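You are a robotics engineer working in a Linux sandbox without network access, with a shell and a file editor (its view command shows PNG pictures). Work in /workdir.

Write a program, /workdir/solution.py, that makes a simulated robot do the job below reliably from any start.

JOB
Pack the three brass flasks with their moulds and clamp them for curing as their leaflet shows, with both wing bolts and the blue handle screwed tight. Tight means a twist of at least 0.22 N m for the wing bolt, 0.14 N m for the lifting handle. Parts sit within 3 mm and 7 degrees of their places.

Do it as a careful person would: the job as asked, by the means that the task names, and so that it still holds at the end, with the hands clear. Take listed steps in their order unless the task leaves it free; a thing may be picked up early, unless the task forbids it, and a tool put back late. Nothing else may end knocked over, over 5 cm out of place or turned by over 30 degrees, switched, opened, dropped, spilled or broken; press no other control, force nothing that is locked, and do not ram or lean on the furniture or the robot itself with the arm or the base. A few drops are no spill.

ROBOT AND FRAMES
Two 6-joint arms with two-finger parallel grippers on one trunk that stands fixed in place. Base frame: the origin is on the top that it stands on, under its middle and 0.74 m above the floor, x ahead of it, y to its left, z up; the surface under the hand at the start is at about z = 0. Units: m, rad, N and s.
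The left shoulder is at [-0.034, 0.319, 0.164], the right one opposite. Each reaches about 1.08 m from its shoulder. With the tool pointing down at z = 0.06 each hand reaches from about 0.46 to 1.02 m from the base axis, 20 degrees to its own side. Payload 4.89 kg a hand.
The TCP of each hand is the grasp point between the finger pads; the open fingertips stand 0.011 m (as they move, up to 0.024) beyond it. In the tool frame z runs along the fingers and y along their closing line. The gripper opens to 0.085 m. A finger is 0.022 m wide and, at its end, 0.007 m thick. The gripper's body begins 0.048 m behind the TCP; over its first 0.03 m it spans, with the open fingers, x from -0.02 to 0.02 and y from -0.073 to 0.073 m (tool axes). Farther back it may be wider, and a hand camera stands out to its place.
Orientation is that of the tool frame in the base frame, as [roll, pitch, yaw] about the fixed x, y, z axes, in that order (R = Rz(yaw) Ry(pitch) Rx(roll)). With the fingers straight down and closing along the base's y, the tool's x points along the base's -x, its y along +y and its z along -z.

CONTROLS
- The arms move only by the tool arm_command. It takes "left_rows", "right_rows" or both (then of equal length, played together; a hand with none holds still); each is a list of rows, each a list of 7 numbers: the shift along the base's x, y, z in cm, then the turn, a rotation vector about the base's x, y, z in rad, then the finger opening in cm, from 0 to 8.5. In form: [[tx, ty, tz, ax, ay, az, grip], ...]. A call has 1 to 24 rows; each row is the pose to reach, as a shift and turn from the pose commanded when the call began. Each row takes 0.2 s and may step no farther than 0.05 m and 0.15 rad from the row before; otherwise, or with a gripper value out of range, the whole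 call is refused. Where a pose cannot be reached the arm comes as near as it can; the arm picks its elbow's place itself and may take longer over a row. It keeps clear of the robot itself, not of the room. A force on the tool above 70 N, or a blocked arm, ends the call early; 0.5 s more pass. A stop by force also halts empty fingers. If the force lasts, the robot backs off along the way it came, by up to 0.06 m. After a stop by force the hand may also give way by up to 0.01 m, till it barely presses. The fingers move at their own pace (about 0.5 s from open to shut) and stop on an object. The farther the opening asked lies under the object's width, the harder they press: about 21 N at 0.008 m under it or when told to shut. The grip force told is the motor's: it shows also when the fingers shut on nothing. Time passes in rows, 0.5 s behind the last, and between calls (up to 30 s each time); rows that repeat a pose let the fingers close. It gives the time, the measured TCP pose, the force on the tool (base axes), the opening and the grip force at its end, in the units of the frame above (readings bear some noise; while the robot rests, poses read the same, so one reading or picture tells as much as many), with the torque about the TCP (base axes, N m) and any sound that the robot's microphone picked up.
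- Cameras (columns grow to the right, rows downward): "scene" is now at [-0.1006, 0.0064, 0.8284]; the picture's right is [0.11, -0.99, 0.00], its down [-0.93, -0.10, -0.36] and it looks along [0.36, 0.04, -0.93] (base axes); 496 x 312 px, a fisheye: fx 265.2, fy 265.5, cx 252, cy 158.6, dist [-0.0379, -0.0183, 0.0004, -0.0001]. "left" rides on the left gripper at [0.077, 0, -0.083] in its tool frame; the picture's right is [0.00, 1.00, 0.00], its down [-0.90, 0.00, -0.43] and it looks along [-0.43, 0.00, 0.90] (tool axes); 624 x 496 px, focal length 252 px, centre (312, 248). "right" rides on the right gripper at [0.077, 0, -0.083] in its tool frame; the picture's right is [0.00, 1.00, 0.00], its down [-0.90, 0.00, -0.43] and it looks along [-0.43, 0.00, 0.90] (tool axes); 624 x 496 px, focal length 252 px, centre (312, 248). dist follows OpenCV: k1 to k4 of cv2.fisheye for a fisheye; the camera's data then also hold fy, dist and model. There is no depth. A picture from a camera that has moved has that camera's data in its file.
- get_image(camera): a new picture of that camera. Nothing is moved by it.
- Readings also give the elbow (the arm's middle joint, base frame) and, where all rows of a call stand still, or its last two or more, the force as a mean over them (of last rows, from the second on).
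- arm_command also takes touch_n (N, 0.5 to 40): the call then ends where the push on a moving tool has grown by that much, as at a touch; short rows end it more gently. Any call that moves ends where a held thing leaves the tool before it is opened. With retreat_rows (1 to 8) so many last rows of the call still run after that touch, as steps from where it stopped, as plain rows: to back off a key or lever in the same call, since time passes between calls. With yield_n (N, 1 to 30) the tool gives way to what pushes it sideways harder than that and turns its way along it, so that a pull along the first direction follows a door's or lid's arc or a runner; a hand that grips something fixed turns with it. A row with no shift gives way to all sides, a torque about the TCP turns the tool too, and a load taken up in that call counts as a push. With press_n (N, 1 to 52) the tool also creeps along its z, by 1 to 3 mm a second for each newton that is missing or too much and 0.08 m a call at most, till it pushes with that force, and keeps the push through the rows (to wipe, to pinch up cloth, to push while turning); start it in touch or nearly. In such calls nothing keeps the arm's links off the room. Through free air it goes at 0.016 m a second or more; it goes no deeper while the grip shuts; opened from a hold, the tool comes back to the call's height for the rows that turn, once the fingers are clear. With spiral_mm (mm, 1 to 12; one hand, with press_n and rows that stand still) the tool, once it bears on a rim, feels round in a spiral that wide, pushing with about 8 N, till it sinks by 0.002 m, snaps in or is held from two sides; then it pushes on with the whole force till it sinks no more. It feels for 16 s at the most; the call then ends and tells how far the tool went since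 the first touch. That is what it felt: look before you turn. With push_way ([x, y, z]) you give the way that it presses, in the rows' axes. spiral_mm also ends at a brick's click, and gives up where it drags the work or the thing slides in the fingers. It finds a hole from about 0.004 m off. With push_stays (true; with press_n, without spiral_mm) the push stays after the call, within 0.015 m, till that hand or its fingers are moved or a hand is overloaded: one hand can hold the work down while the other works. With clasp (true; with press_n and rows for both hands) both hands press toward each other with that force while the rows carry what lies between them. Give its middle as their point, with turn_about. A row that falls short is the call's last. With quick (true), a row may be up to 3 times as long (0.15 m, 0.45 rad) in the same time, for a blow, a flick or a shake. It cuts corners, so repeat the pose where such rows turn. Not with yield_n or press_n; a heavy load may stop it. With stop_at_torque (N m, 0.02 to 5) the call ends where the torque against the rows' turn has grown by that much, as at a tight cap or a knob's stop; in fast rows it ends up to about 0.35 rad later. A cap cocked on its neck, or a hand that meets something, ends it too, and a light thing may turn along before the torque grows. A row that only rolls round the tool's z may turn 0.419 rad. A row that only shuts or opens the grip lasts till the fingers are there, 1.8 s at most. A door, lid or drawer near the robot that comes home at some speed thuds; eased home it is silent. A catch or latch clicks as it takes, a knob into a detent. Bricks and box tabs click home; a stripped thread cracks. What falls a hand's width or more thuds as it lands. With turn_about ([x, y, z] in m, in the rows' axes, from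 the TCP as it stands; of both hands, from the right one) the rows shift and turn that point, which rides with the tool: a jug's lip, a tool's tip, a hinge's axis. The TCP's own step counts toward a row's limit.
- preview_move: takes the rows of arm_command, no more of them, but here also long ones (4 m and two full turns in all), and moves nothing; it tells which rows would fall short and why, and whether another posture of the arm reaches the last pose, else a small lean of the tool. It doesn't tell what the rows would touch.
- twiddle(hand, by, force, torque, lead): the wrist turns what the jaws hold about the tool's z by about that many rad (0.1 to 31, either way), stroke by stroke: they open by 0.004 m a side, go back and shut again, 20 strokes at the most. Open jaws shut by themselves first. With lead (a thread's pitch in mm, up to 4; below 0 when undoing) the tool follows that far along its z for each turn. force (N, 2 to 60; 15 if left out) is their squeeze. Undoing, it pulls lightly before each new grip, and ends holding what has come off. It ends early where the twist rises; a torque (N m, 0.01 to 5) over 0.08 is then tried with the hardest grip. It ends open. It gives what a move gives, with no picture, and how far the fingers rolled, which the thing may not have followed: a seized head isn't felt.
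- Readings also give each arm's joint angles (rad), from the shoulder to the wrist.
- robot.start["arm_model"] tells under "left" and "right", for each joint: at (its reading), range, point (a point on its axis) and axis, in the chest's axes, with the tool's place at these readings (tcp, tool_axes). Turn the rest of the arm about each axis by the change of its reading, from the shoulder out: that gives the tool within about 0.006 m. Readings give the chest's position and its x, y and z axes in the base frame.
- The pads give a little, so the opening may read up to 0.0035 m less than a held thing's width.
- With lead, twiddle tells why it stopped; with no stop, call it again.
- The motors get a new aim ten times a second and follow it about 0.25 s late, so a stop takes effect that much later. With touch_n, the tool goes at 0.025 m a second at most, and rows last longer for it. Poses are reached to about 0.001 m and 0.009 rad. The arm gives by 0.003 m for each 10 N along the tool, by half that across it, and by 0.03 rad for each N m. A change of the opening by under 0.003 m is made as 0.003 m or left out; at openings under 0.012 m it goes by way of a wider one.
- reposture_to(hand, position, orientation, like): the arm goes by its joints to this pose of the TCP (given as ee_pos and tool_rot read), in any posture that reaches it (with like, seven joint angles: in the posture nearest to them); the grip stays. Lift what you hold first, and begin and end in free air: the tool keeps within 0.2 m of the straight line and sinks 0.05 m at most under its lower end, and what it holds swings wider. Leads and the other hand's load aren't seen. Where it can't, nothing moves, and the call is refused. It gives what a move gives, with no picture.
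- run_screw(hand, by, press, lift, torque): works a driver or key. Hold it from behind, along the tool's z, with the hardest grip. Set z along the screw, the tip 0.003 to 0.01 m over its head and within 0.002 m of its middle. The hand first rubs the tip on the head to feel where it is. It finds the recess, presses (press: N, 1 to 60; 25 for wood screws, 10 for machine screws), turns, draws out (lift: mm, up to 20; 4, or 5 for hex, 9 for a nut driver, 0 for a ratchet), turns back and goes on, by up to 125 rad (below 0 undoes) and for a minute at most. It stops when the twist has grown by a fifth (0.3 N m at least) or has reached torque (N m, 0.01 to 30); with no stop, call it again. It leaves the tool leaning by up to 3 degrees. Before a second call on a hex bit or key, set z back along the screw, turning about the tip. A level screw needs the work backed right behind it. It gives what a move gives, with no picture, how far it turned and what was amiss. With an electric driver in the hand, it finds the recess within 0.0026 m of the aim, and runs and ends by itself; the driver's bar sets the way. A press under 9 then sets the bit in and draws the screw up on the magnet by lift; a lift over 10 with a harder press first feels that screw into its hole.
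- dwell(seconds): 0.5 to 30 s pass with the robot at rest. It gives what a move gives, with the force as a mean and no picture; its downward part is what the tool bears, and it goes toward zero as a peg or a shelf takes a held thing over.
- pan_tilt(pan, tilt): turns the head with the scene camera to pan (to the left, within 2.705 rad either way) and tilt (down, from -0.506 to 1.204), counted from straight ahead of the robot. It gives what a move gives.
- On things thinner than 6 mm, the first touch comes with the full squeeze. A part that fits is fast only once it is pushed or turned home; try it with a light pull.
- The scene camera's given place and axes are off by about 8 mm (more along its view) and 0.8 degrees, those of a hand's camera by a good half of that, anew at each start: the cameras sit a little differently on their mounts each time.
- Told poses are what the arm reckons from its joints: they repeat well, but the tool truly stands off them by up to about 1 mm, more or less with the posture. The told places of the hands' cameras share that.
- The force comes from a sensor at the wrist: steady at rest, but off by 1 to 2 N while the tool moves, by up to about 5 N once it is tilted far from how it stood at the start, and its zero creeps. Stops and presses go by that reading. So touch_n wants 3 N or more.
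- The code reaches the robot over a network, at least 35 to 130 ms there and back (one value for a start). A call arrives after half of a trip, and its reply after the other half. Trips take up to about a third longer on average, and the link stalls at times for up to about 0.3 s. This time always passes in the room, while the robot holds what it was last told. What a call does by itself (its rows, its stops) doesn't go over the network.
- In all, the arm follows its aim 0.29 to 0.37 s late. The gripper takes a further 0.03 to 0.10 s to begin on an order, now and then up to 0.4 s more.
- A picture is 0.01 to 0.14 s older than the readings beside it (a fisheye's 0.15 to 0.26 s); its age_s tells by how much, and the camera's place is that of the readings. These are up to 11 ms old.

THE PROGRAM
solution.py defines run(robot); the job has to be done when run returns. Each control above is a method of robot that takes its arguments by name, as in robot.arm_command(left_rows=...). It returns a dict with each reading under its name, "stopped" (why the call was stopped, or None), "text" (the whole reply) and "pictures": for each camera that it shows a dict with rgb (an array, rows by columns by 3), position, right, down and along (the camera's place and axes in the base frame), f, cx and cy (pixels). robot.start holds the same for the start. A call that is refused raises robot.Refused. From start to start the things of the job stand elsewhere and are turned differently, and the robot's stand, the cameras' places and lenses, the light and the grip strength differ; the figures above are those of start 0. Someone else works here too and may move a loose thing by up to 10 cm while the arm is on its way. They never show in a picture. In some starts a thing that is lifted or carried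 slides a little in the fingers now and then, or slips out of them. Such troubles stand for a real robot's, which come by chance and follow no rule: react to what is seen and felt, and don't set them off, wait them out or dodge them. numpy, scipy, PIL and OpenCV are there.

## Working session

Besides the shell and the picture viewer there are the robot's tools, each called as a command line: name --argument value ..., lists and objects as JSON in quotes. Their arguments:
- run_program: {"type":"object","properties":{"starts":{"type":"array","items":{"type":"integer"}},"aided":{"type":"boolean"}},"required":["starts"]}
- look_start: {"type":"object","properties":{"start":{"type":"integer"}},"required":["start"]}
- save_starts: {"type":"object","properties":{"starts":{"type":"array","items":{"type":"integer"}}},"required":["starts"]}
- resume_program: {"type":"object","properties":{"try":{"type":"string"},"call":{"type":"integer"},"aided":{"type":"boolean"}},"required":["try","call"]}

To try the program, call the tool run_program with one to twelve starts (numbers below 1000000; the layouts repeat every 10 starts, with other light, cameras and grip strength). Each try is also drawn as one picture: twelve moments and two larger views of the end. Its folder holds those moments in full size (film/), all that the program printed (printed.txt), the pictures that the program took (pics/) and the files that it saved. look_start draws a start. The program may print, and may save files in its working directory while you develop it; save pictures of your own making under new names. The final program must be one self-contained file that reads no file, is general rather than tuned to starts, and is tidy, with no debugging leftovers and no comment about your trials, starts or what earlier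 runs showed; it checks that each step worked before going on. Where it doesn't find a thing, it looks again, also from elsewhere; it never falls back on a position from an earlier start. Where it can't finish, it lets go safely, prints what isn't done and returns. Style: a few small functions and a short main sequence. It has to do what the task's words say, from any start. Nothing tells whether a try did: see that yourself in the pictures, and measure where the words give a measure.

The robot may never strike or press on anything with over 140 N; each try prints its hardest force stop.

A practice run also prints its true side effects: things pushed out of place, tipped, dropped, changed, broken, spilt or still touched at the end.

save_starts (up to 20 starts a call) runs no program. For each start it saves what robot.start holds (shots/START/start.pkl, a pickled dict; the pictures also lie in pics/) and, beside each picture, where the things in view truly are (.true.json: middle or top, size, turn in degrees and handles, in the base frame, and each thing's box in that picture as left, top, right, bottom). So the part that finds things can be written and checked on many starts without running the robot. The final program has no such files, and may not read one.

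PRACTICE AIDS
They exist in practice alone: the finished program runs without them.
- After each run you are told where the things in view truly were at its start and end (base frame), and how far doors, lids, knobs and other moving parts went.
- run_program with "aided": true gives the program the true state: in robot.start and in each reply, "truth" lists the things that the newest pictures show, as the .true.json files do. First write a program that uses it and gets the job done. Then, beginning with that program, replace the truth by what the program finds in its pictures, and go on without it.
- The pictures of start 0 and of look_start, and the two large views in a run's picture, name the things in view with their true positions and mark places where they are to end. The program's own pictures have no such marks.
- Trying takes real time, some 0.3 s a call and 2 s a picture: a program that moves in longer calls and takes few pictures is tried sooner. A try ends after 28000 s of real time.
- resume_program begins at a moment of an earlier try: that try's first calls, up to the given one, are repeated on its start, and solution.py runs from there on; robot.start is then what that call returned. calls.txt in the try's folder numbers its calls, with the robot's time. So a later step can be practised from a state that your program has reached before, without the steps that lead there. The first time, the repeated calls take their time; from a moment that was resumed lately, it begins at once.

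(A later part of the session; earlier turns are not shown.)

```bash
cd /workdir/dev; cat p6_job.py
```

```text
# ---------------------------------------------------------------- choosing a grip

# How far over its seat a bolt that is held by its shaft is let go.
LET_SLIDE = 0.045
SPINS = [turn("z", k * 30 * DEG) for k in range(12)]
# `spin` turns the part's frame so that it looks the same; `pose` is the tool's in that frame.
Grip = collections.namedtuple("Grip", "cost spin pose width opening aside")
Plan = collections.namedtuple("Plan", "cost arm grip goal")


def symmetries(kind):
    return SPINS[::1 if kind.is_round else 6]


def grip_at(width, tip, tilt=0.0):
    """The tool's pose with the fingers' lowest corner at the height `tip` and, if tilted, near the origin."""
    half = 0.011
    tips = shift(-np.clip(2.5 * half * np.sin(tilt), -0.0075, 0.0075), 0, tip + half * abs(np.sin(tilt)))
    return tips @ pointing_down(0, tilt) @ shift(z=-fingertip(width))


def grip_on(kind, tilt=0.0):
    """The tool's pose in the frame of a part that stands upright."""
    return grip_at(kind.width, kind.tip, tilt)


@functools.cache
def grips(kind):
    """Ways to take a part that stands upright, plainest first."""
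    shifts = [(x, z) for x in ((0, 12, -12) if kind in (*FLASK, PLATE) else [0])
              for z in {LOWER: (0, 6), UPPER: (0, 6), BOLT: [-6]}.get(kind, [0])]
    asides = [0] if kind in IN_RACK else (0, 35, -35)
    tilts = range(0 if kind is BOLT else -48, 49, 8)
    ways = [Grip(abs(tilt) / 12 + abs(x) / 4 + abs(z) / 2 + (9 - play) / 1.5 + abs(aside) / 10, spin,
                 shift(x * MM, 0, z * MM) @ grip_on(kind, tilt * DEG), kind.width, kind.width + play * MM, aside * MM)
            for tilt, (x, z), play, aside, spin in itertools.product(tilts, shifts, (9, 5), asides, symmetries(kind))]
    return sorted(ways, key=lambda grip: grip.cost)


def holds(thing):
    """Ways to take a part that has fallen, across its body, plainest first; a bolt is best held where it balances."""
    kind, is_rod, ways = thing.kind, thing.kind.is_round or thing.kind is BOLT, []
    level = turn("z", np.arctan2(thing.pose[2, 1], thing.pose[2, 0]) * is_rod)
    middle, axis = shift(*kind.middle) @ shift(z=0.033 * (kind is BOLT)), np.eye(3)[2 * is_rod]
    for side, along in itertools.product(SPINS[::3], {BOLT: (0, 12, -20, -40, -60)}.get(kind, (0, 8, -8))):
        width, spin = np.ptp(kind.body @ side[:3, 1]), level @ side if is_rod else np.eye(4)
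        up = (thing.pose @ level @ side)[2]
        frame = inv(spin) @ middle @ shift(*along * MM * axis) @ level @ side @ turn("y", np.arctan2(up[0], up[2]))
        if width < 0.07 and abs(up[1]) < 0.5:
            ways += [Grip(abs(tilt) / 24 + 12 * abs(up[1]) + abs(along) / 6 + (8 - depth) / 2 + (13 - play) / 2, spin,
                          frame @ grip_at(width, -depth * MM, tilt * DEG), width, width + play * MM, 0.0)
                     for tilt, depth, play in itertools.product(range(-60, 61, 6), (8, 6, 4, 2), (13, 9, 5))]
    return sorted(ways, key=lambda grip: grip.cost)


def is_downward(tool):
    return tool[2, 2] < -0.45 and abs(tool[2, 1]) < 0.5


def approach(pose, aside=0.0, height=RISE):
    """The tool's poses on its way up from a grip: straight at first, then also along the fingers' closing line."""
    shares = np.linspace(0, 1, 4 + int(height / 0.06))
    return [pose] + [shift(z=0.02 + share * (height - 0.02)) @ pose @ shift(y=share * aside) for share in shares]


def headroom(bench, goal):
    """How far over its goal a part is carried: clear of the stack, on which only the screws may stand higher."""
    top = max(part.points[:, 2].max() for part in bench.packed if part.kind not in IN_RACK)
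    return max(RISE, top + 0.022 - goal[2, 3]) if norm((goal[:3, 3] - bench.packed[0].place)[:2]) < 0.07 else RISE


def effort(start, end):
    """The cost of turning the hand from one pose to another."""
    return 0.3 * norm(offset(start, end)[3:])


def best_plan(bench, thing, goals, extra=()):
    """The roomiest way to take a thing to one of some goals, or None. Flat parts keep their way round."""
    kind, best = thing.kind, Plan(np.inf, None, None, None)
    lift, heights = headroom(bench, thing.pose), [headroom(bench, goal) for goal in goals]
    may_turn = kind.is_round or kind is BOLT or thing.has_fallen
    for arm, handicap in ((bench.left, 0.0), (bench.right, 12.0)):
        parked = REST[bench.other(arm).side]
        space, after = Space(bench, arm, parked, extra), Space(bench.without(thing), arm, parked, extra)
        for grip in holds(thing) if thing.has_fallen else grips(kind):
            if grip.cost + handicap >= best.cost:
                break
            pose, hand = thing.pose @ grip.spin, hand_spheres(grip.opening)
            ends = [(goal, height) for goal, height in zip(goals, heights)
                    if is_downward(goal @ grip.pose) and (may_turn or pose[:3, 0] @ goal[:3, 0] > 0)]
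            path = approach(pose @ grip.pose, grip.aside, lift)
            cost = grip.cost + handicap + effort(arm.aim, path[0]) + space.pinch_at(path, hand) if ends else np.inf
            loaded = holding(Thing(kind, inv(grip.pose)), grip.width)
            opened = hand_spheres(max(grip.width, kind.width) + PLAY)
            if cost < best.cost and space.has_exit(path[-1], hand) and after.has_exit(path[-1], loaded):
                for goal, height in ends:
                    end = approach(goal @ grip.pose, height=height)
                    total = cost + effort(path[0], end[0])
                    total += after.pinch_at(end, opened) if total < best.cost else 0
                    if total < best.cost and after.pinch_at(end[-1:], loaded) < np.inf:
                        best = Plan(total, arm, grip, goal)
    return best if best.arm else None


def plan_to(bench, thing, seat, extra=()):
    """A plan to bring a part to its seat. Once fallen, a flat part has none, and a bolt is let go over its seat."""
    if not thing.has_fallen or thing.kind.is_round:
        return best_plan(bench, thing, [seat @ spin for spin in symmetries(thing.kind)], extra)
    if thing.kind is BOLT:
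        return best_plan(bench, thing, [shift(z=LET_SLIDE) @ seat @ spin for spin in SPINS])


def hardship(bench, thing):
    """The cost of taking a thing once the flasks stand at their full height."""
    base = bench.packed[0]
    plan = plan_to(bench, thing, base.pose @ shift(z=0.15), [planes_of(prism(OCTAGON, 0, 143)) @ inv(base.pose)])
    return plan.cost if plan else np.inf


def is_hemmed_in(bench, thing):
    """Whether a part could not be taken even with the other flask parts out of its way."""
    others = [other for kind in FLASK for other in bench.loose(kind) if other is not thing]
    return hardship(bench.without(*others), thing) == np.inf


def free_spots(bench, points, room, near):
    """Poses on the table, nearest first, at which some points keep that much room from all things."""
    base = bench.packed[0]
    spots = [shift(*base.place[:2] + [x, y]) @ turn("z", heading(base.pose))
             for x in np.arange(-0.16, 0.17, 0.02) for y in np.arange(-0.24, 0.21, 0.02)]
    return sorted((spot for spot in spots if bench.gap(apply(spot, points)) > room),
                  key=lambda spot: norm(spot[:2, 3] - near[:2]))


def plan_aside(bench, thing):
    """A plan to lay a fallen part on a free spot: upright, else so that it topples upright, else to be turned later."""
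    kind, near = thing.kind, bench.packed[0].place + [0.1, 0.06, 0]
    radius = norm(kind.points - kind.middle, axis=1).max()
    spots = free_spots(bench.without(thing), np.zeros((1, 3)), radius + 0.025, near)[:60:4]
    for tilt in {SPRING: (0, 90), HANDLE: (90, 180), BOLT: [90]}.get(kind, (0, 30, 55, 70, 90, 180)):
        attitudes = [resting(kind, turn("y", tilt * DEG) @ side) for side in SPINS[:12 if tilt else 1:3]]
        goals = [spot @ spin @ attitude for spot, spin, attitude in itertools.product(spots, SPINS[::6], attitudes)]
        if plan := best_plan(bench, thing, goals):
            return plan


def best_slide(bench, thing, goal, limit):
    """An arm and a path that slide a part by its hollow to where its grip costs less than a limit; or None."""
    clear, hand, costs = bench.without(thing), hand_spheres(0), {}
    for length, (x, y) in itertools.product((0.04, 0.06, 0.08, 0.11), circle(1, count=12)):
        way = np.array([x, y, 0]) * length
        if min(clear.gap(thing.points + share * way) for share in (0.3, 0.6, 1, 1.2)) > 0.008:
            if (plan := plan_to(clear, Thing(thing.kind, shift(*way) @ thing.pose), goal)) and plan.cost < limit:
                costs[tuple(way + 0.012 * unit(way))] = plan.cost + 100 * length
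    spaces = {arm: Space(clear, arm, REST[bench.other(arm).side]) for arm in bench.arms}
    ways, tilts = sorted(costs, key=costs.get), (0, 15, -15, 30, -30, 45, -45)
    for way, tilt, arm, spin in itertools.product(ways, tilts, spaces, SPINS):
        start = shift(z=0.005) @ thing.pose @ spin @ grip_on(thing.kind, tilt * DEG)
        path = [*approach(start)[::-1], *approach(shift(*way) @ start)]
        if spaces[arm].pinch_at(path, hand) < 12 and all(spaces[arm].has_exit(path[k], hand) for k in (0, -1)):
            return arm, path


# ---------------------------------------------------------------- taking and placing

# The least slide in the fingers that the camera tells for sure.
LEAST_SLIP = 0.0019
# How far over its seat a part that goes into a hole is taken to stand on the rim, and how far it may stay over it.
ON_RIM, SEATED = {HANDLE: 0.001, SPRING: 0.003, BOLT: 0.003}, {SPRING: 0.003, BOLT: 0.003}


def refit(views, parts, scene, least):
    """Corrects the poses of parts that move as one from near views, which have to bear them out."""
    kind, pose, others = as_one(parts), parts[0].pose, [thing for thing in scene if thing not in parts]
    yaws = [0] if kind.is_round else (0, 3.5, -3.5)
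    turns = [moved(pose, np.r_[0, 0, 0, yaw * DEG * UP]) @ inv(pose) for yaw in yaws]
    whole, score = best_fit(views, kind, turns, standing(parts[0].kind), others)
    if kind.by_outline:
        least = 0.25 if parts[0].has_fallen else 0.75
    if score < least:
        raise Failed(f"the {kind.name} is not where it should be")
    for part in parts:
        part.pose = whole.pose @ part.pose


def topping(bench):
    """The plate and what lies on it; till that is packed, all that is packed."""
    first = max(k for k, part in enumerate(bench.packed) if part.kind in (BASE, PLATE))
    return [part for part in bench.packed[first:] if part.kind is not BOLT]


def refit_stack(views, bench, *covers):
    refit(views, topping(bench), [*bench.packed, *covers], 0.3)


def straddle(arm, kind, pose):
    """Comes down to a pose with the open fingers on both sides of a part."""
    for stage in (shift(z=0.02) @ pose, pose):
        if arm.line(stage, touch_n=8) and arm.pose[2, 3] - pose[2, 3] > 0.002:
            arm.out_of_reach.append(pose)
            raise Failed(f"the fingers met something beside the {kind.name}")


def ungrasp(arm, aside=0.0):
    arm.open()
    arm.follow(approach(arm.aim, aside)[1:])


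def clear_of_feet(thing):
    """The shift that draws a part out from under the overhang at the foot of either arm."""
    ways = (thing.points[:, None, :2] - FEET[:, :2]).reshape(-1, 2)
    way = ways[norm(ways, axis=1).argmin()]
    return shift(*unit(way) * max(OVERHANG - norm(way), 0))


def come_over(bench, thing, plan):
    arm, grip = plan.arm, plan.grip
    rest(bench, bench.other(arm))
    arm.opening = grip.opening
    travel(bench, arm, approach(thing.pose @ grip.spin @ grip.pose, grip.aside)[-1])


def take(bench, thing, plan):
    """Looks at a thing from just above, grips it and lifts it; what leans in a hole is drawn out along its axis."""
    arm, grip = plan.arm, plan.grip
    come_over(bench, thing, plan)
    bench.unsure.add(thing)
    refit([arm.look()], [thing], bench.things, 0.4 if thing.has_fallen else 0.5)
    thing.pose = thing.pose @ grip.spin
    straddle(arm, thing.kind, thing.pose @ grip.pose)
    arm.close(grip.width)
    bench.things.remove(thing)
    away = clear_of_feet(thing)
    thing.pose, arm.load, arm.source = away @ thing.pose, Thing(thing.kind, inv(grip.pose)), (thing, grip.aside)
    path = approach(away @ arm.aim, grip.aside, headroom(bench, thing.pose))
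    lean = thing.pose[:2, 2] * (not thing.has_fallen)
    arm.follow([shift(*lean * (pose - path[0])[2, 3]) @ pose for pose in path])


def bear_down(arm, pose):
    """Lowers the load till it bears, feeling for the hole if it has one; gives by how much it stays over the pose."""
    bears = arm.line(shift(z=-0.006) @ pose, touch_n=8)
    for search in ({}, {"spiral_mm": 4}):
        if arm.pose[2, 3] - pose[2, 3] > ON_RIM.get(arm.load.kind, np.inf):
            arm.press(**search)
    return arm.pose[2, 3] - pose[2, 3] if bears else np.inf


def release(bench, arm, goal, aside=0.0):
    """Lets go of the load at its goal; gives the thing."""
    thing = arm.source[0]
    thing.pose, thing.has_fallen = goal, goal[2, 2] < 0.98
    bench.things.append(thing)
    ungrasp(arm, aside)
    return thing


def lay_down(bench, arm, goal, aside=0.0):
    path = approach(goal @ inv(arm.load.pose), aside)
    travel(bench, arm, path[-1])
    if aside:
        arm.follow(path[:0:-1])
    bear_down(arm, path[0])
    release(bench, arm, goal, aside)


def slide_out(bench, thing, seat, limit=np.inf):
    """Sets the shut fingers into a flask part, as deep as they go, and slides it into the open, if that can be done."""
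    if thing.kind in FLASK and (slide := best_slide(bench, thing, seat, limit)):
        arm, path = slide
        bench.unsure.add(thing)
        rest(bench, bench.other(arm))
        arm.opening = 0.0
        travel(bench, arm, path[0])
        arm.line(path[4], touch_n=5)
        arm.line(shift(*(path[5] - path[4])[:3, 3]) @ arm.aim, touch_n=15)
        arm.follow(approach(arm.aim))
        raise Failed(f"the {thing.kind.name} had to be slid out of a cramped place")


def take_one(bench, kind, seat):
    """Lifts a part of a kind, first one that has fallen, lies on the stack or would be hemmed in; gives the plan."""
    things = bench.loose(kind)
    if len(things) > 1 and kind in FLASK:
        things.sort(key=lambda thing: -hardship(bench, thing))
    for thing in sorted(things, key=lambda thing: (not thing.has_fallen, norm((thing.place - seat[:3, 3])[:2]) > 0.03)):
        if plan := plan_to(bench, thing, seat):
            take(bench, thing, plan)
            return plan
        if thing.has_fallen and (plan := plan_aside(bench, thing)):
            take(bench, thing, plan)
            lay_down(bench, plan.arm, plan.goal)
            raise Failed(f"the fallen {kind.name} had to be laid down anew")
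        if kind in FLASK and is_hemmed_in(bench, thing):
            slide_out(bench, thing, seat, 15 if len(things) > 2 else np.inf)
    for thing in things:
        slide_out(bench, thing, seat)
    bench.unsure.update(things)
    raise NoWay(f"there is no room to take the {kind.name}")
< truncated lines 302-398 >
...oad.kind, goal @ inv(arm.load.pose)
    entry = shift(*collar_near(bench, goal[:3, 3]) - goal[:2, 3]) @ pose if kind is BOLT else pose
    arm.line(shift(z=headroom(bench, goal) - 0.008) @ entry)
    weight = arm.read("force")[2]
    if is_held_by_shaft(arm):
        return not arm.line(entry, touch_n=6)
    if kind is BOLT:
        if arm.line(shift(z=0.014) @ entry, touch_n=6):
            return False
        arm.line(shift(z=0.01) @ pose)
    height = bear_down(arm, pose)
    return height < SEATED.get(kind, 0.0018) or kind in IN_RACK and height < 0.012 and has_taken_hold(arm, weight)


def drift(pose, base):
    """The shift and turn that would bring a pose squarely over the base's."""
    return np.r_[(base - pose)[:2, 3], 0, 0, 0, (heading(base) - heading(pose) + np.pi / 2) % np.pi - np.pi / 2]


def seat_for(carrier, z, x, base):
    """A part's pose on its carrier; flask parts use the play between them to keep the stack over the base."""
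    pose = carrier.pose @ shift(x * MM, 0, z * MM)
    play = np.array([0.7 * MM] * 3 + [1.0 * DEG] * 3) * (carrier.kind not in (BASE, PLATE))
    return moved(pose, np.clip(0.6 * drift(pose, base.pose), -play, play))


def sits(thing, seat, tolerance=0.003):
    miss = norm(thing.points.mean(0) - Thing(thing.kind, seat).points.mean(0))
    skew = 0.0 if thing.kind.is_round or thing.kind is BOLT else np.sin(heading(thing.pose) - heading(seat))
    return miss < tolerance and max(norm(thing.pose[:2, 2]), abs(skew)) < np.sin(4 * DEG)


def leave(bench, arm, goal):
    """Lets go of the load on the stack; gives it as it is seen to lie."""
    thing, views = release(bench, arm, goal), [arm.look()]
    if thing.kind is not PLATE:
        refit_stack(views, bench, thing)
    refit(views, [thing], bench.things, 0.4)
    return thing


def let_slide(bench, arm, seat):
    """Lets a bolt that is threaded through the plate sink between the opening fingers; how it lands has to be seen."""
    arm.opening = BOLT.width + PLAY
    release(bench, arm, seat)
    raise Failed("the wing bolt had to be let slide down")


def insert(bench, kind, seat):
    """Takes a part and lowers it into its seat, a little aside if it catches; gives it as it lies there."""
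    plan = take_one(bench, kind, seat())
    arm, spin = plan.arm, inv(seat()) @ plan.goal
    for aside in [(0, 0), (0, 0), *circle(0.0012, count=4)]:
        sight(bench, arm, seat() @ spin)
        above = arm.aim
        if set_down(bench, arm, seat() @ spin @ shift(*aside)):
            return let_slide(bench, arm, seat()) if is_held_by_shaft(arm) else leave(bench, arm, seat() @ spin)
        arm.line(shift(z=above[2, 3] - arm.aim[2, 3]) @ arm.aim)
    raise Failed(f"the {kind.name} does not go into its place")


def install(bench, kind, carrier, z, x=0):
    """Sees to it that a part of a kind sits on its carrier, z mm up and x mm along."""
    seat = functools.partial(seat_for, carrier, z, x, bench.packed[0])
    for part in bench.packed:
        if part.kind is kind and norm(part.place - seat()[:3, 3]) < 0.02:
            return part
    bench.next_seat = seat()
    thing = next((thing for thing in bench.loose(kind) if sits(thing, seat())), None) or insert(bench, kind, seat)
    if not sits(thing, seat(), 0.006 if kind is BOLT else 0.003):
        raise Failed(f"the {kind.name} lies askew")
    bench.packed.append(thing)
    bench.unsure.clear()
    return thing


def make_room(bench, plate):
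    """Moves the plate away in good time if the stack would come to stand in the way of taking it."""
    if plate.place[2] < 0.005 and not plate.has_fallen and hardship(bench, plate) > 5:
        for spot in free_spots(bench, PLATE.points, 0.028, plate.place):
            if hardship(bench, Thing(PLATE, spot)) < 4 and (plan := plan_to(bench, plate, spot)):
                arm = plan.arm
                take(bench, plate, plan)
                sight_load(hover(bench, arm, plan.goal), arm.load)
                set_down(bench, arm, plan.goal)
                release(bench, arm, plan.goal)
                refit([arm.look()], [plate], bench.things, 0.5)
                return bench.unsure.clear()


# ---------------------------------------------------------------- screwing

# The half turns that a screw runs freely, and how fast the twist may rise after them (N m a rad).
FREE_RUN, STIFFNESS = {HANDLE: 7, BOLT: 10}, 0.58
# The push (N) on the handle that keeps the loose stack from turning along, in the free run and after it.
LIGHT_PUSH, FIRM_PUSH = 10, 28
# The torques aimed at (N m): what is asked for, the thread's friction and a margin.
SNUG, TIGHT = 0.14, {HANDLE: 0.22, BOLT: 0.32}
# How far the hand follows the sideways drag of a screw that it turns off centre (m a N).
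CENTRING = 0.00012


def half_turn_start(bench, screw):
    """An arm that has room for a half turn over a screw, and the tool's first pose of the best such turn; or None."""
    hand = hand_spheres(screw.kind.width + PLAY)
    for arm in bench.arms:
        space, options = Space(bench, arm, REST[bench.other(arm).side]), []
        for spin in SPINS:
            start = shift(*screw.place) @ spin @ grip_on(screw.kind)
            poses = [start @ turn("z", angle) for angle in np.linspace(-0.2, np.pi + 0.2, 9)]
            if (pinch := space.pinch_at([shift(z=RISE) @ start, *poses], hand)) < np.inf:
                options.append((pinch + abs(inverse(arm.side, start)[5] + np.pi / 2), start))
        if options:
            return arm, min(options, key=lambda option: option[0])[1]


def bolts_in_reach(bench, way):
    """Whether both bolts could be turned, with a little to spare, if the base were shifted some way."""
    base = shift(*way) @ bench.packed[0].pose
    return all(half_turn_start(bench, Thing(BOLT, shift(*spare) @ base @ shift(x * MM, 0, 0.058)))
               for x in POSTS for spare in circle(0.003, count=4))


def slide_in_reach(bench):
    """Slides the empty base a little, if a bolt could not be turned where it stands."""
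    base, later = bench.packed[0], bench.without(*bench.loose(BOLT))
    ways = [np.r_[way, 0] for length in (0.015, 0.025, 0.035, 0.042) for way in circle(length, count=16)]
    for way in [] if bolts_in_reach(later, np.zeros(3)) else ways:
        is_free = min(bench.without(base).gap(base.points + share * way) for share in (0.5, 1)) > 0.01
        if is_free and bolts_in_reach(later, way) and (plan := plan_to(bench, base, shift(*way) @ base.pose)):
            arm, pose = plan.arm, base.pose @ plan.grip.spin @ plan.grip.pose
            come_over(bench, base, plan)
            straddle(arm, BASE, pose)
            arm.close(BASE.width)
            arm.play([np.r_[way * share, 0, 0, 0] for share in np.linspace(0, 1, 12)])
            base.pose = shift(*way) @ base.pose
            ungrasp(arm)
            return refit_stack([arm.look()], bench)


def find_screw(view, thing):
    """Corrects the pose of a screw's head, however it is turned, from a view from just above."""
    head = BOLT_HEAD if thing.kind is BOLT else thing.kind
    upright = shift(*apply(thing.pose, thing.kind.tip * UP)[:2], thing.place[2])
    poses = [upright @ turn("z", yaw) for yaw in np.arange(0, np.pi, 15 * DEG)]
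    seen, score = best_fit([view], head, poses, UPRIGHT, [])
    if score < 0.35:
        raise Failed(f"the {thing.kind.name} is not where it should be")
    thing.pose = seen.pose


def reach_screw(bench, thing):
    """Straddles a screw with the arm that has room to turn it; gives the arm and the turn that is left."""
    if not (found := half_turn_start(bench, thing)):
        raise NoWay(f"there is no room to turn the {thing.kind.name}")
    arm, start = found
    rest(bench, bench.other(arm))
    arm.opening = thing.kind.width + PLAY
    travel(bench, arm, shift(z=RISE) @ start)
    find_screw(arm.look(), thing)
    lead = 0.0 if thing.kind.is_round else (heading(start) - heading(thing.pose)) % np.pi
    arm.roll(lead)
    straddle(arm, thing.kind, shift(*thing.place[:2] - start[:2, 3]) @ start @ turn("z", lead))
    return arm, np.pi - lead


def stroke(arm, kind, angle, torque, runs_free):
    """Grips, turns in portions too small to overdo the torque, and lets go; tells whether the torque was reached."""
    idle, lack = arm.read("ft_torque")[2], 0.0
    arm.close(kind.width)
    if kind is HANDLE:
        arm.push(LIGHT_PUSH if runs_free else FIRM_PUSH)
    while angle > 0 and lack >= 0:
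        portion = angle if runs_free else min(angle, (lack + 0.03) / STIFFNESS)
        arm.roll(portion, -PITCH * portion / (2 * np.pi))
        angle, lack = angle - portion, torque + idle - arm.read("ft_torque")[2]
    drag = arm.read("force")
    arm.open()
    arm.line(shift(*CENTRING * (drag - arm.read("force"))[:2]) @ arm.aim)
    return lack < 0 and not runs_free


def tighten(bench, thing, torque):
    """Screws a thing down by half turns till it takes the torque."""
    if bench.torques[thing] >= torque:
        return
    arm, angle = reach_screw(bench, thing)
    for _ in range(18):
        bench.strokes[thing] += 1
        tight = stroke(arm, thing.kind, angle, torque, bench.strokes[thing] <= FREE_RUN[thing.kind])
        thing.pose = arm.aim @ inv(grip_on(thing.kind))
        if tight:
            bench.torques[thing] = torque
            return ungrasp(arm)
        arm.roll(-np.pi)
        angle = np.pi
    raise Failed(f"the {thing.kind.name} does not come tight")


def square_up(bench, plate, handle):
    """Screwing the handle in shears the loose stack. Circling it ever closer round the base's axis settles it."""
    base = bench.packed[0]
    circling = np.tile(circle(0.0052, count=8), (6, 1)) * np.linspace(1, 0, 48)[:, None]
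    for _ in range(4):
        views = views_of_stack(bench, 3)
        refit(views, [base], bench.things, 0.3)
        refit_stack(views, bench)
        way = drift(plate.pose, base.pose)
        if bench.is_settled and norm(way[:3]) < 0.0015 and abs(way[5]) < 1.5 * DEG:
            return
        arm, _ = reach_screw(bench, handle)
        arm.close(HANDLE.width)
        arm.follow([moved(arm.aim, way + [x, y, 0, 0, 0, 0]) for x, y in circling])
        ungrasp(arm)
        bench.is_settled, move = True, moved(plate.pose, way) @ inv(plate.pose)
        for part in topping(bench):
            part.pose = move @ part.pose


# ---------------------------------------------------------------- the job

def put_back(bench, arm):
    """Returns the load to where it was taken from, or else to the nearest free spot, upright or as it lay."""
    space, (thing, aside) = Space(bench, arm), arm.source
    attitudes = [spin @ attitude for attitude in (np.eye(4), resting(thing.kind, thing.pose)) for spin in SPINS[::3]]
    elsewhere = ((spot @ attitude, 0.0) for attitude in attitudes
                 for spot in free_spots(bench, apply(attitude, thing.kind.points), 0.028, thing.place))
    for pose, aside in itertools.chain([(thing.pose, aside)], elsewhere):
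        path = approach(pose @ inv(arm.load.pose), aside)
        if space.pinch_at(path, hand_spheres(arm.opening)) < np.inf and space.has_exit(path[-1], arm.hand):
            return lay_down(bench, arm, pose, aside)
    raise NoWay(f"there is no room to put the {thing.kind.name} down")


def rise_clear(bench, arm):
    """Rises straight up till the hand, with its load, has a way on."""
    for _ in range(6):
        if not Space(bench, arm).has_exit(arm.aim, arm.hand):
            arm.line(shift(z=0.025) @ arm.aim)


def let_go(bench):
    """Puts back what is held, opens the fingers and frees the hands."""
    for arm in bench.arms:
        if arm.load:
            rise_clear(bench, arm)
            put_back(bench, arm)
        arm.open()
        rise_clear(bench, arm)


def recover(bench):
    """Lets go, and finds anew the stack and each part that is not surely where it was."""
    let_go(bench)
    rest(bench, bench.left)
    views = views_from(bench, bench.left, OVERVIEW)
    find_stack(bench, views)
    views += views_of_stack(bench, 3)
    refit_stack(views[-3:], bench)
    movable = [thing for thing in bench.things
               if thing.kind is SPRING or thing.kind is not RACK and thing not in bench.packed]
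    bench.unsure |= {thing for thing in movable if not is_still_there(bench, views, thing)}
    bench.packed = [part for part in bench.packed if part not in bench.unsure]
    for thing in bench.unsure.copy():
        bench.things = [*bench.without(thing).things, find_again(bench, thing, views)]
        bench.unsure.remove(thing)
        bench.room[-1] = fence(bench)


def pack_and_clamp(bench):
    """The leaflet's steps, passing over those that are done; heights are in mm over the part below."""
    for plate in bench.loose(PLATE):
        make_room(bench, plate)
    top = base = bench.packed[0]
    for mould in MOULDS:
        lower = install(bench, LOWER, top, 11 if top is base else 9.05)
        install(bench, mould, lower, 7)
        upper = install(bench, UPPER, lower, 19)
        top = install(bench, LID, upper, 15)
    plate = install(bench, PLATE, top, 9.05)
    for x in POSTS:
        install(bench, SPRING, plate, 15, x)
    handle = install(bench, HANDLE, plate, 11.8)
    tighten(bench, handle, TIGHT[HANDLE])
    if not any(thing.kind is BOLT and thing.place[2] > 0.04 for thing in bench.things):
        square_up(bench, plate, handle)
    first, second = [install(bench, BOLT, base, 58, x) for x in POSTS]
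    for bolt, torque in ((first, SNUG), (second, TIGHT[BOLT]), (first, TIGHT[BOLT])):
        tighten(bench, bolt, torque)


def withdraw(bench):
    let_go(bench)
    for arm in bench.arms:
        rest(bench, arm)


def persist(bench, work, remedy):
    """Does some work; after a mishap it uses the remedy and takes the work up again, as long as it gets on."""
    mishaps = collections.Counter()
    while max(mishaps.values(), default=0) < 14:
        try:
            if mishaps:
                remedy(bench)
            return work(bench)
        except Failed as mishap:
            print(f"Looking again: {mishap}.")
            mishaps[len(bench.packed)] += 1
    raise Failed("too many mishaps in one step")


def undone(bench):
    """What is still to be done, in words."""
    to_place = ", ".join(kind.name for kind in missing(bench.packed) if kind is not BASE)
    to_tighten = ", ".join(part.kind.name for part in bench.packed if bench.torques[part] < TIGHT.get(part.kind, 0))
    return f"Not in place: {to_place or 'nothing'}. In place but not tight: {to_tighten or 'nothing'}."


def run(robot):
    bench = Bench(robot)
    try:
        persist(bench, unfold, let_go)
        persist(bench, survey, let_go)
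        persist(bench, slide_in_reach, recover)
        persist(bench, pack_and_clamp, recover)
        persist(bench, withdraw, let_go)
        print("Done.")
    except Exception as reason:
            withdraw(bench)
        print(f"Stopped: {reason}. {undone(bench)}")
```

```bash
cd /workdir/dev; cat p5_survey.py
```

```text
# ---------------------------------------------------------------- surveying

KIT = [BASE, PLATE, HANDLE, *MOULDS, *FLASK * 3, SPRING, SPRING]
BOARD_WIDTH = 0.42
# Ratings at which a part that is sought is taken as found: at once, and when no other place does better.
SURE, LIKELY = 0.58, 0.47
OVERVIEW = [shift(0.3, y, z) @ pointing_down(yaw * DEG, tilt * DEG) for y, z, yaw, tilt in (
    (0.12, 0.3, 90, 0), (-0.08, 0.3, 90, 0), (-0.27, 0.3, 90, 0),
    (-0.41, 0.28, 90, 20), (-0.26, 0.28, 170, 0), (0, 0.28, 180, 0))]
ANGLES = [(180, 0), (180, 25), (90, 25), (90, -20), (20, 15), (270, 20), (270, -20), (135, 0), (225, 0)]
ASLANT = [(180, 20), (120, 25), (60, 20), (240, 20), (0, 10), (180, 0), (90, 0), (270, 0)]


def vantages(place, distance=0.25, angles=ANGLES):
    """Tool poses from which the camera sees a place from many sides."""
    sight = apply(CAMERA, np.array([0, -0.14, 1]) * distance)
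    return [shift(*place) @ pointing_down(yaw * DEG, tilt * DEG) @ shift(*-sight) for yaw, tilt in angles]


def views_from(bench, arm, poses, count=6):
    """Views from the first of the poses that the arm can get to."""
    rest(bench, bench.other(arm))
    views = []
    for pose in poses:
        with contextlib.suppress(NoWay):
            if len(views) < count:
                travel(bench, arm, pose, -0.002 if arm.load else 0.012)
                views.append(arm.look())
    if not views:
        raise NoWay(f"the {arm.side} camera cannot be brought to look")
    return views


def views_of_stack(bench, count):
    """Views of the stack from aslant."""
    middle = np.r_[bench.packed[0].place[:2], max(part.place[2] for part in bench.packed) * 0.7]
    return views_from(bench, bench.left, vantages(middle, 0.28, ASLANT), count)


def wider_views(bench, views):
    """The views, and then time and again with more from further places."""
    yield views
    for arm, y in ((bench.left, -0.25), (bench.left, 0.05), (bench.right, -0.4), (bench.left, -0.1)):
        with contextlib.suppress(NoWay):
            views = views + views_from(bench, arm, vantages([0.3, y, 0], 0.36), 4)
        yield views


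def fence(bench):
    """A solid over the unknown things that lie to the left of every part seen so far."""
    bench.left_edge = max(bench.left_edge, *(thing.points[:, 1].max() for thing in bench.things))
    frame = shift(y=bench.left_edge + 0.012) @ turn("z", np.pi / 2)
    return ridge(frame, [(0, 0), (900, 0), (900, 140), (40, 140)], high=-200)


def room_round(bench, views):
    """The table, the wall on the right, the leaflet's board ahead, and the fence on the left."""
    brightness, middle = mosaic(views, 0.0)[0][..., 0].copy(), bench.packed[0].place[:2]
    x, y = (np.vstack([part.points for part in bench.things if part.kind in KIT])[:, :2] - middle).T
    wall = boundary(brightness, middle + [0.09, 0], [-np.pi / 2], -y.min())
    board = boundary(brightness, middle + [0, 0.08], np.arange(-6, 6.1, 0.75) * DEG, x.max() - 0.015)
    end = right_end(brightness, board, BOARD_WIDTH) - 0.02
    return [floor(0.0), ridge(wall, WALL),
            ridge(board, [(0, 0), (500, 0), (500, 270), (143, 270)], low=end / MM), fence(bench)]


def calibrate(bench, arm, views=()):
    """Finds how the camera sits on the hand, from views of the flat parts from several sides; gives all the views."""
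    views = [*views, *views_from(bench, arm, vantages(bench.packed[0].place), 5)]
    scene = [copy.copy(thing) for thing in bench.things]
    flat = [thing for thing in scene if thing.kind in (BASE, PLATE, *FLASK)]
    fit(views, flat, UPRIGHT * 0.001, scene, (12, 9, 7, 6, 5, 4), arm.mount)
    fit_mount(views, flat, scene, arm.mount)
    if np.median([support(views, thing, scene) for thing in flat]) < 0.5:
        arm.mount[:] = 0
        raise Failed(f"the {arm.side} camera could not be calibrated")
    return views


def missing(things):
    wanted = [*KIT, BOLT, BOLT]
    for thing in things:
            wanted.remove(thing.kind)
    return wanted


def recognise(views):
    """The things that the views show, on the table and in the rack."""
    things = identify(views, KIT)
    for handle in [thing for thing in things if thing.kind is HANDLE]:
        rack, _ = rack_round(views, handle)
        things.append(rack)
        for x in RACK_HOLES:
            bolt, score = best_fit(views, BOLT, [rack.pose @ shift(x * MM) @ IN_RACK[BOLT]], LEANING, things)
            things += [bolt] * int(score > 0.35)
    return things


def find_kit(bench, views):
    for more_views in wider_views(bench, views):
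        things = recognise(more_views)
        if not missing(things):
            return things
    raise Failed(f"the {missing(things)[0].name} is not to be found")


def unfold(bench):
    """Brings the arms out of the postures that they start in."""
    travel(bench, bench.left, OVERVIEW[0])
    bench.right.sweep(bench.right.joints, READY)


def survey(bench):
    """Finds the kit and the room round it, and calibrates both hand cameras."""
    arm = bench.left
    views = bench.first_views = views_from(bench, arm, OVERVIEW)
    anchors = [thing for kind in (BASE, PLATE, UPPER, *MOULDS[1:])
               for thing, _ in proposals(views, kind, np.eye(4), KIT.count(kind))]
    fit_mount(views, anchors, anchors, arm.mount)
    bench.things = find_kit(bench, views)
    bench.packed = bench.loose(BASE)
    bench.room = room_round(bench, views)
    views = calibrate(bench, arm, views)
    for thing in bench.things:
        fit(views, [thing], standing(thing.kind), bench.things)
    calibrate(bench, bench.right)


def find_stack(bench, views):
    """Finds the base with all that is packed on it, where it stood or elsewhere."""
    moves = [base.pose @ inv(bench.packed[0].pose) for base, _ in proposals(views, BASE, np.eye(4), 3)]
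    stack, _ = best_fit(views, as_one(bench.packed), [np.eye(4), *moves], UPRIGHT, [])
    for part in bench.packed:
        part.pose = stack.pose @ part.pose


def is_still_there(bench, views, thing):
    seen, score = best_fit(views, thing.kind, [thing.pose], standing(thing.kind), bench.without(thing).things)
    return score > 0.33 and norm(seen.middle - thing.middle) < 0.005


def envelope(thing):
    """A solid round a thing, however it may be turned about its own axis."""
    x, y, z = thing.kind.points.T / MM
    return planes_of(prism(circle(np.hypot(x, y).max()), 0, z.max())) @ inv(thing.pose)


def look_closely(bench, guess, suspects):
    """Near views from several sides of something that may be there, clear of the other places where it may be."""
    scene, views = copy.copy(bench), []
    scene.things, scene.room = [*bench.things, guess], [*bench.room, *map(envelope, suspects)]
    poses = [pose for distance in (0.22, 0.28) for pose in vantages(guess.middle, distance, ASLANT)]
    for arm in bench.arms:
        with contextlib.suppress(NoWay):
            views += views_from(scene, arm, poses, 4 - len(views)) if len(views) < 3 else []
    return views


def inspected(bench, guess, suspects, heights):
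    """A part as near views show it to lie where it is guessed, and how surely. What has fallen was not there before."""
    if len(views := look_closely(bench, guess, suspects)) < 2:
        return guess, 0.0
    search = Search(views, bench.things)
    seen = search.examine(guess)
    thing = search.settled(seen, heights)
    score = max(search.rating(seen), search.rating(thing))
    return thing, 0.0 if thing.has_fallen and score < support(bench.first_views, thing) + 0.13 else score


def find_again(bench, thing, views):
    """Finds a part that fell or was moved: at the likeliest place, where it was or should go, or farther afield."""
    others, poses, tried, found = bench.without(thing), [thing.pose, bench.next_seat], [], {}
    usual = [Thing(thing.kind, pose) for pose in poses]
    heights = [pose[2, 3] for pose in poses[int(thing.has_fallen):]]
    for more_views in wider_views(bench, views):
        likely = [guess for guess in Search(more_views, others.things).guesses(thing.kind, poses, bench.first_views)
                  if all((solid @ np.r_[guess.middle, 1]).max() > 0 for solid in bench.room[1:-1])]
        for guess in [*likely[:1], *usual, *likely[1:4]]:
            if max(found.values(), default=0) < SURE and all(norm(guess.middle - place) > 0.015 for place in tried):
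                tried.append(guess.middle)
                suspects = [*usual, *(seen for seen in found if found[seen] > LIKELY)]
                found.update([inspected(others, guess, suspects, heights)])
        if max(found.values(), default=0) > LIKELY:
            return max(found, key=found.get)
    raise Failed(f"the {thing.kind.name} is not to be found")
```

```bash
cd /workdir/dev; sed -n 298,402p p6_job.py
```

```text
    for thing in things:
        slide_out(bench, thing, seat)
    bench.unsure.update(things)
    raise NoWay(f"there is no room to take the {kind.name}")


def slipped(tool, load, shifts, drops, swings):
    """Poses that a load may have got into by sliding along the pads (mm), down them (mm) and swinging (degrees)."""
    pinch = tool @ shift(z=fingertip(load.kind.width) - 0.008)
    return [shift(z=-z * MM) @ pinch @ shift(x * MM) @ turn("y", swing * DEG) @ inv(pinch) @ tool @ load.pose
            for x, z, swing in itertools.product(shifts, drops, swings)]


def slid_down(view, kind, pose):
    """The pose to which a load has clearly slid down between the fingers; else the pose given."""
    slid, _ = best_fit([view], kind, [shift(z=-z * MM) @ pose for z in (0, 3, 6, 9)], SLID, [])
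    drop = pose[2, 3] - slid.place[2]
    return shift(z=-drop) @ pose if drop > LEAST_SLIP else pose


def sight_spring(view, load):
    spring, score = best_fit([view], SPRING, [slid_down(view, SPRING, view.tool @ load.pose)], AS_GRIPPED, [])
    if score < 0.2:
        raise Failed("the spring has shifted in the fingers")
    load.pose = inv(view.tool) @ spring.pose


def sight_load(view, load):
    """Measures how a load lies in the fingers: as it was gripped, unless it has clearly slipped."""
    gripped = view.tool @ load.pose
    held, score = best_fit([view], load.kind, [gripped], AS_GRIPPED, [])
    slips = slipped(view.tool, load, (-5, 0, 5), (0, 4, 9), (-16, -8, -3, 0, 3, 8, 16))
    slid, better = best_fit([view], load.kind, slips, SLIPPED, [])
    change = offset(gripped, slid.pose)
    has_slipped = better > score + 0.1 and (abs(change[2]) > LEAST_SLIP or norm(change[3:]) > 2 * DEG)
    if max(score, better) < (0.57 if has_slipped else 0.45):
        raise Failed(f"the {load.kind.name} has shifted in the fingers")
    load.pose = inv(view.tool) @ (slid if has_slipped else held).pose


def collar_near(bench, place):
    """Where the plate's collar nearest to a place is, seen from above."""
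    collars = apply(topping(bench)[0].pose, np.outer(POSTS, [MM, 0, 0]))[:, :2]
    return collars[norm(collars - place[:2], axis=1).argmin()]


def side_vantages(arm):
    """Poses from which the other camera sees the foot of a held bolt, as nearly along the closing line as may be."""
    foot, yaw = (arm.aim @ arm.load.pose)[:3, 3], heading(arm.aim) / DEG
    return [vantages(foot, distance, [(yaw + way * angle, tilt)])[0] for angle, way, distance, tilt
            in itertools.product((90, 105, 75, 120, 60, 140, 40), (1, -1), (0.3, 0.27, 0.33, 0.36), (40, 25, 55))]


def sight_bolt(bench, arm, own):
    """Measures how a bolt hangs. The other camera sees its swing from the side; the plate ties the views together."""
    bolt = own.tool @ arm.load.pose
    (aside,) = views_from(bench, bench.other(arm), side_vantages(arm), 1)
    rest(bench, bench.other(arm))
    refit_stack([own], bench, Thing(BOLT, bolt))
    plate, _ = best_fit([aside], as_one(topping(bench)), [np.eye(4)], UPRIGHT, [])
    aside.told = inv(plate.pose) @ aside.told
    shaft, score = best_fit([aside], BOLT_SHAFT, slipped(own.tool, arm.load, [0], [0], range(-21, 22, 3)), SWUNG, [])
    if score < 0.45:
        raise Failed("the wing bolt has shifted in the fingers")
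    fit([own, aside], [shaft], SWUNG, reaches=(3, 3, 2, 2))
    arm.load.pose = inv(own.tool) @ slid_down(own, BOLT_HEAD, shaft.pose)


def hover(bench, arm, goal):
    """Brings the load over its goal and gives a view. The plate would hide the stack, so it is held to one side."""
    over, asides = shift(z=headroom(bench, goal)) @ goal, (0.05, -0.05) if arm.load.kind is PLATE else (0,)
    return views_from(bench, arm, [over @ shift(y=aside) @ inv(arm.load.pose) for aside in asides], 1)[0]


def sight(bench, arm, goal):
    """Brings the load over its goal, and measures both it and the stack."""
    view, load = hover(bench, arm, goal), arm.load
    if load.kind is BOLT:
        with contextlib.suppress(NoWay):
            sight_bolt(bench, arm, view)
    else:
        (sight_spring if load.kind is SPRING else sight_load)(view, load)
    refit_stack([view], bench, Thing(load.kind, view.tool @ load.pose))


def has_taken_hold(arm, weight):
    """Tells by a light pull whether a screw is in its thread."""
    pull = np.array([0, 0, 0.005, 0, 0, 0])
    arm.play([pull] * 3)
    is_fast = arm.read("force")[2] < weight - 1.5
    arm.play([-pull])
    return is_fast


def is_held_by_shaft(arm):
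    return arm.load.kind is BOLT and arm.gripping < BOLT.width


def set_down(bench, arm, goal):
    """Lowers the load to its goal, and tells whether it bears there. A bolt draws the plate into line on its way."""
    kind, pose = arm.load.kind, goal @ inv(arm.load.pose)
    entry = shift(*collar_near(bench, goal[:3, 3]) - goal[:2, 3]) @ pose if kind is BOLT else pose
    arm.line(shift(z=headroom(bench, goal) - 0.008) @ entry)
    weight = arm.read("force")[2]
    if is_held_by_shaft(arm):
```

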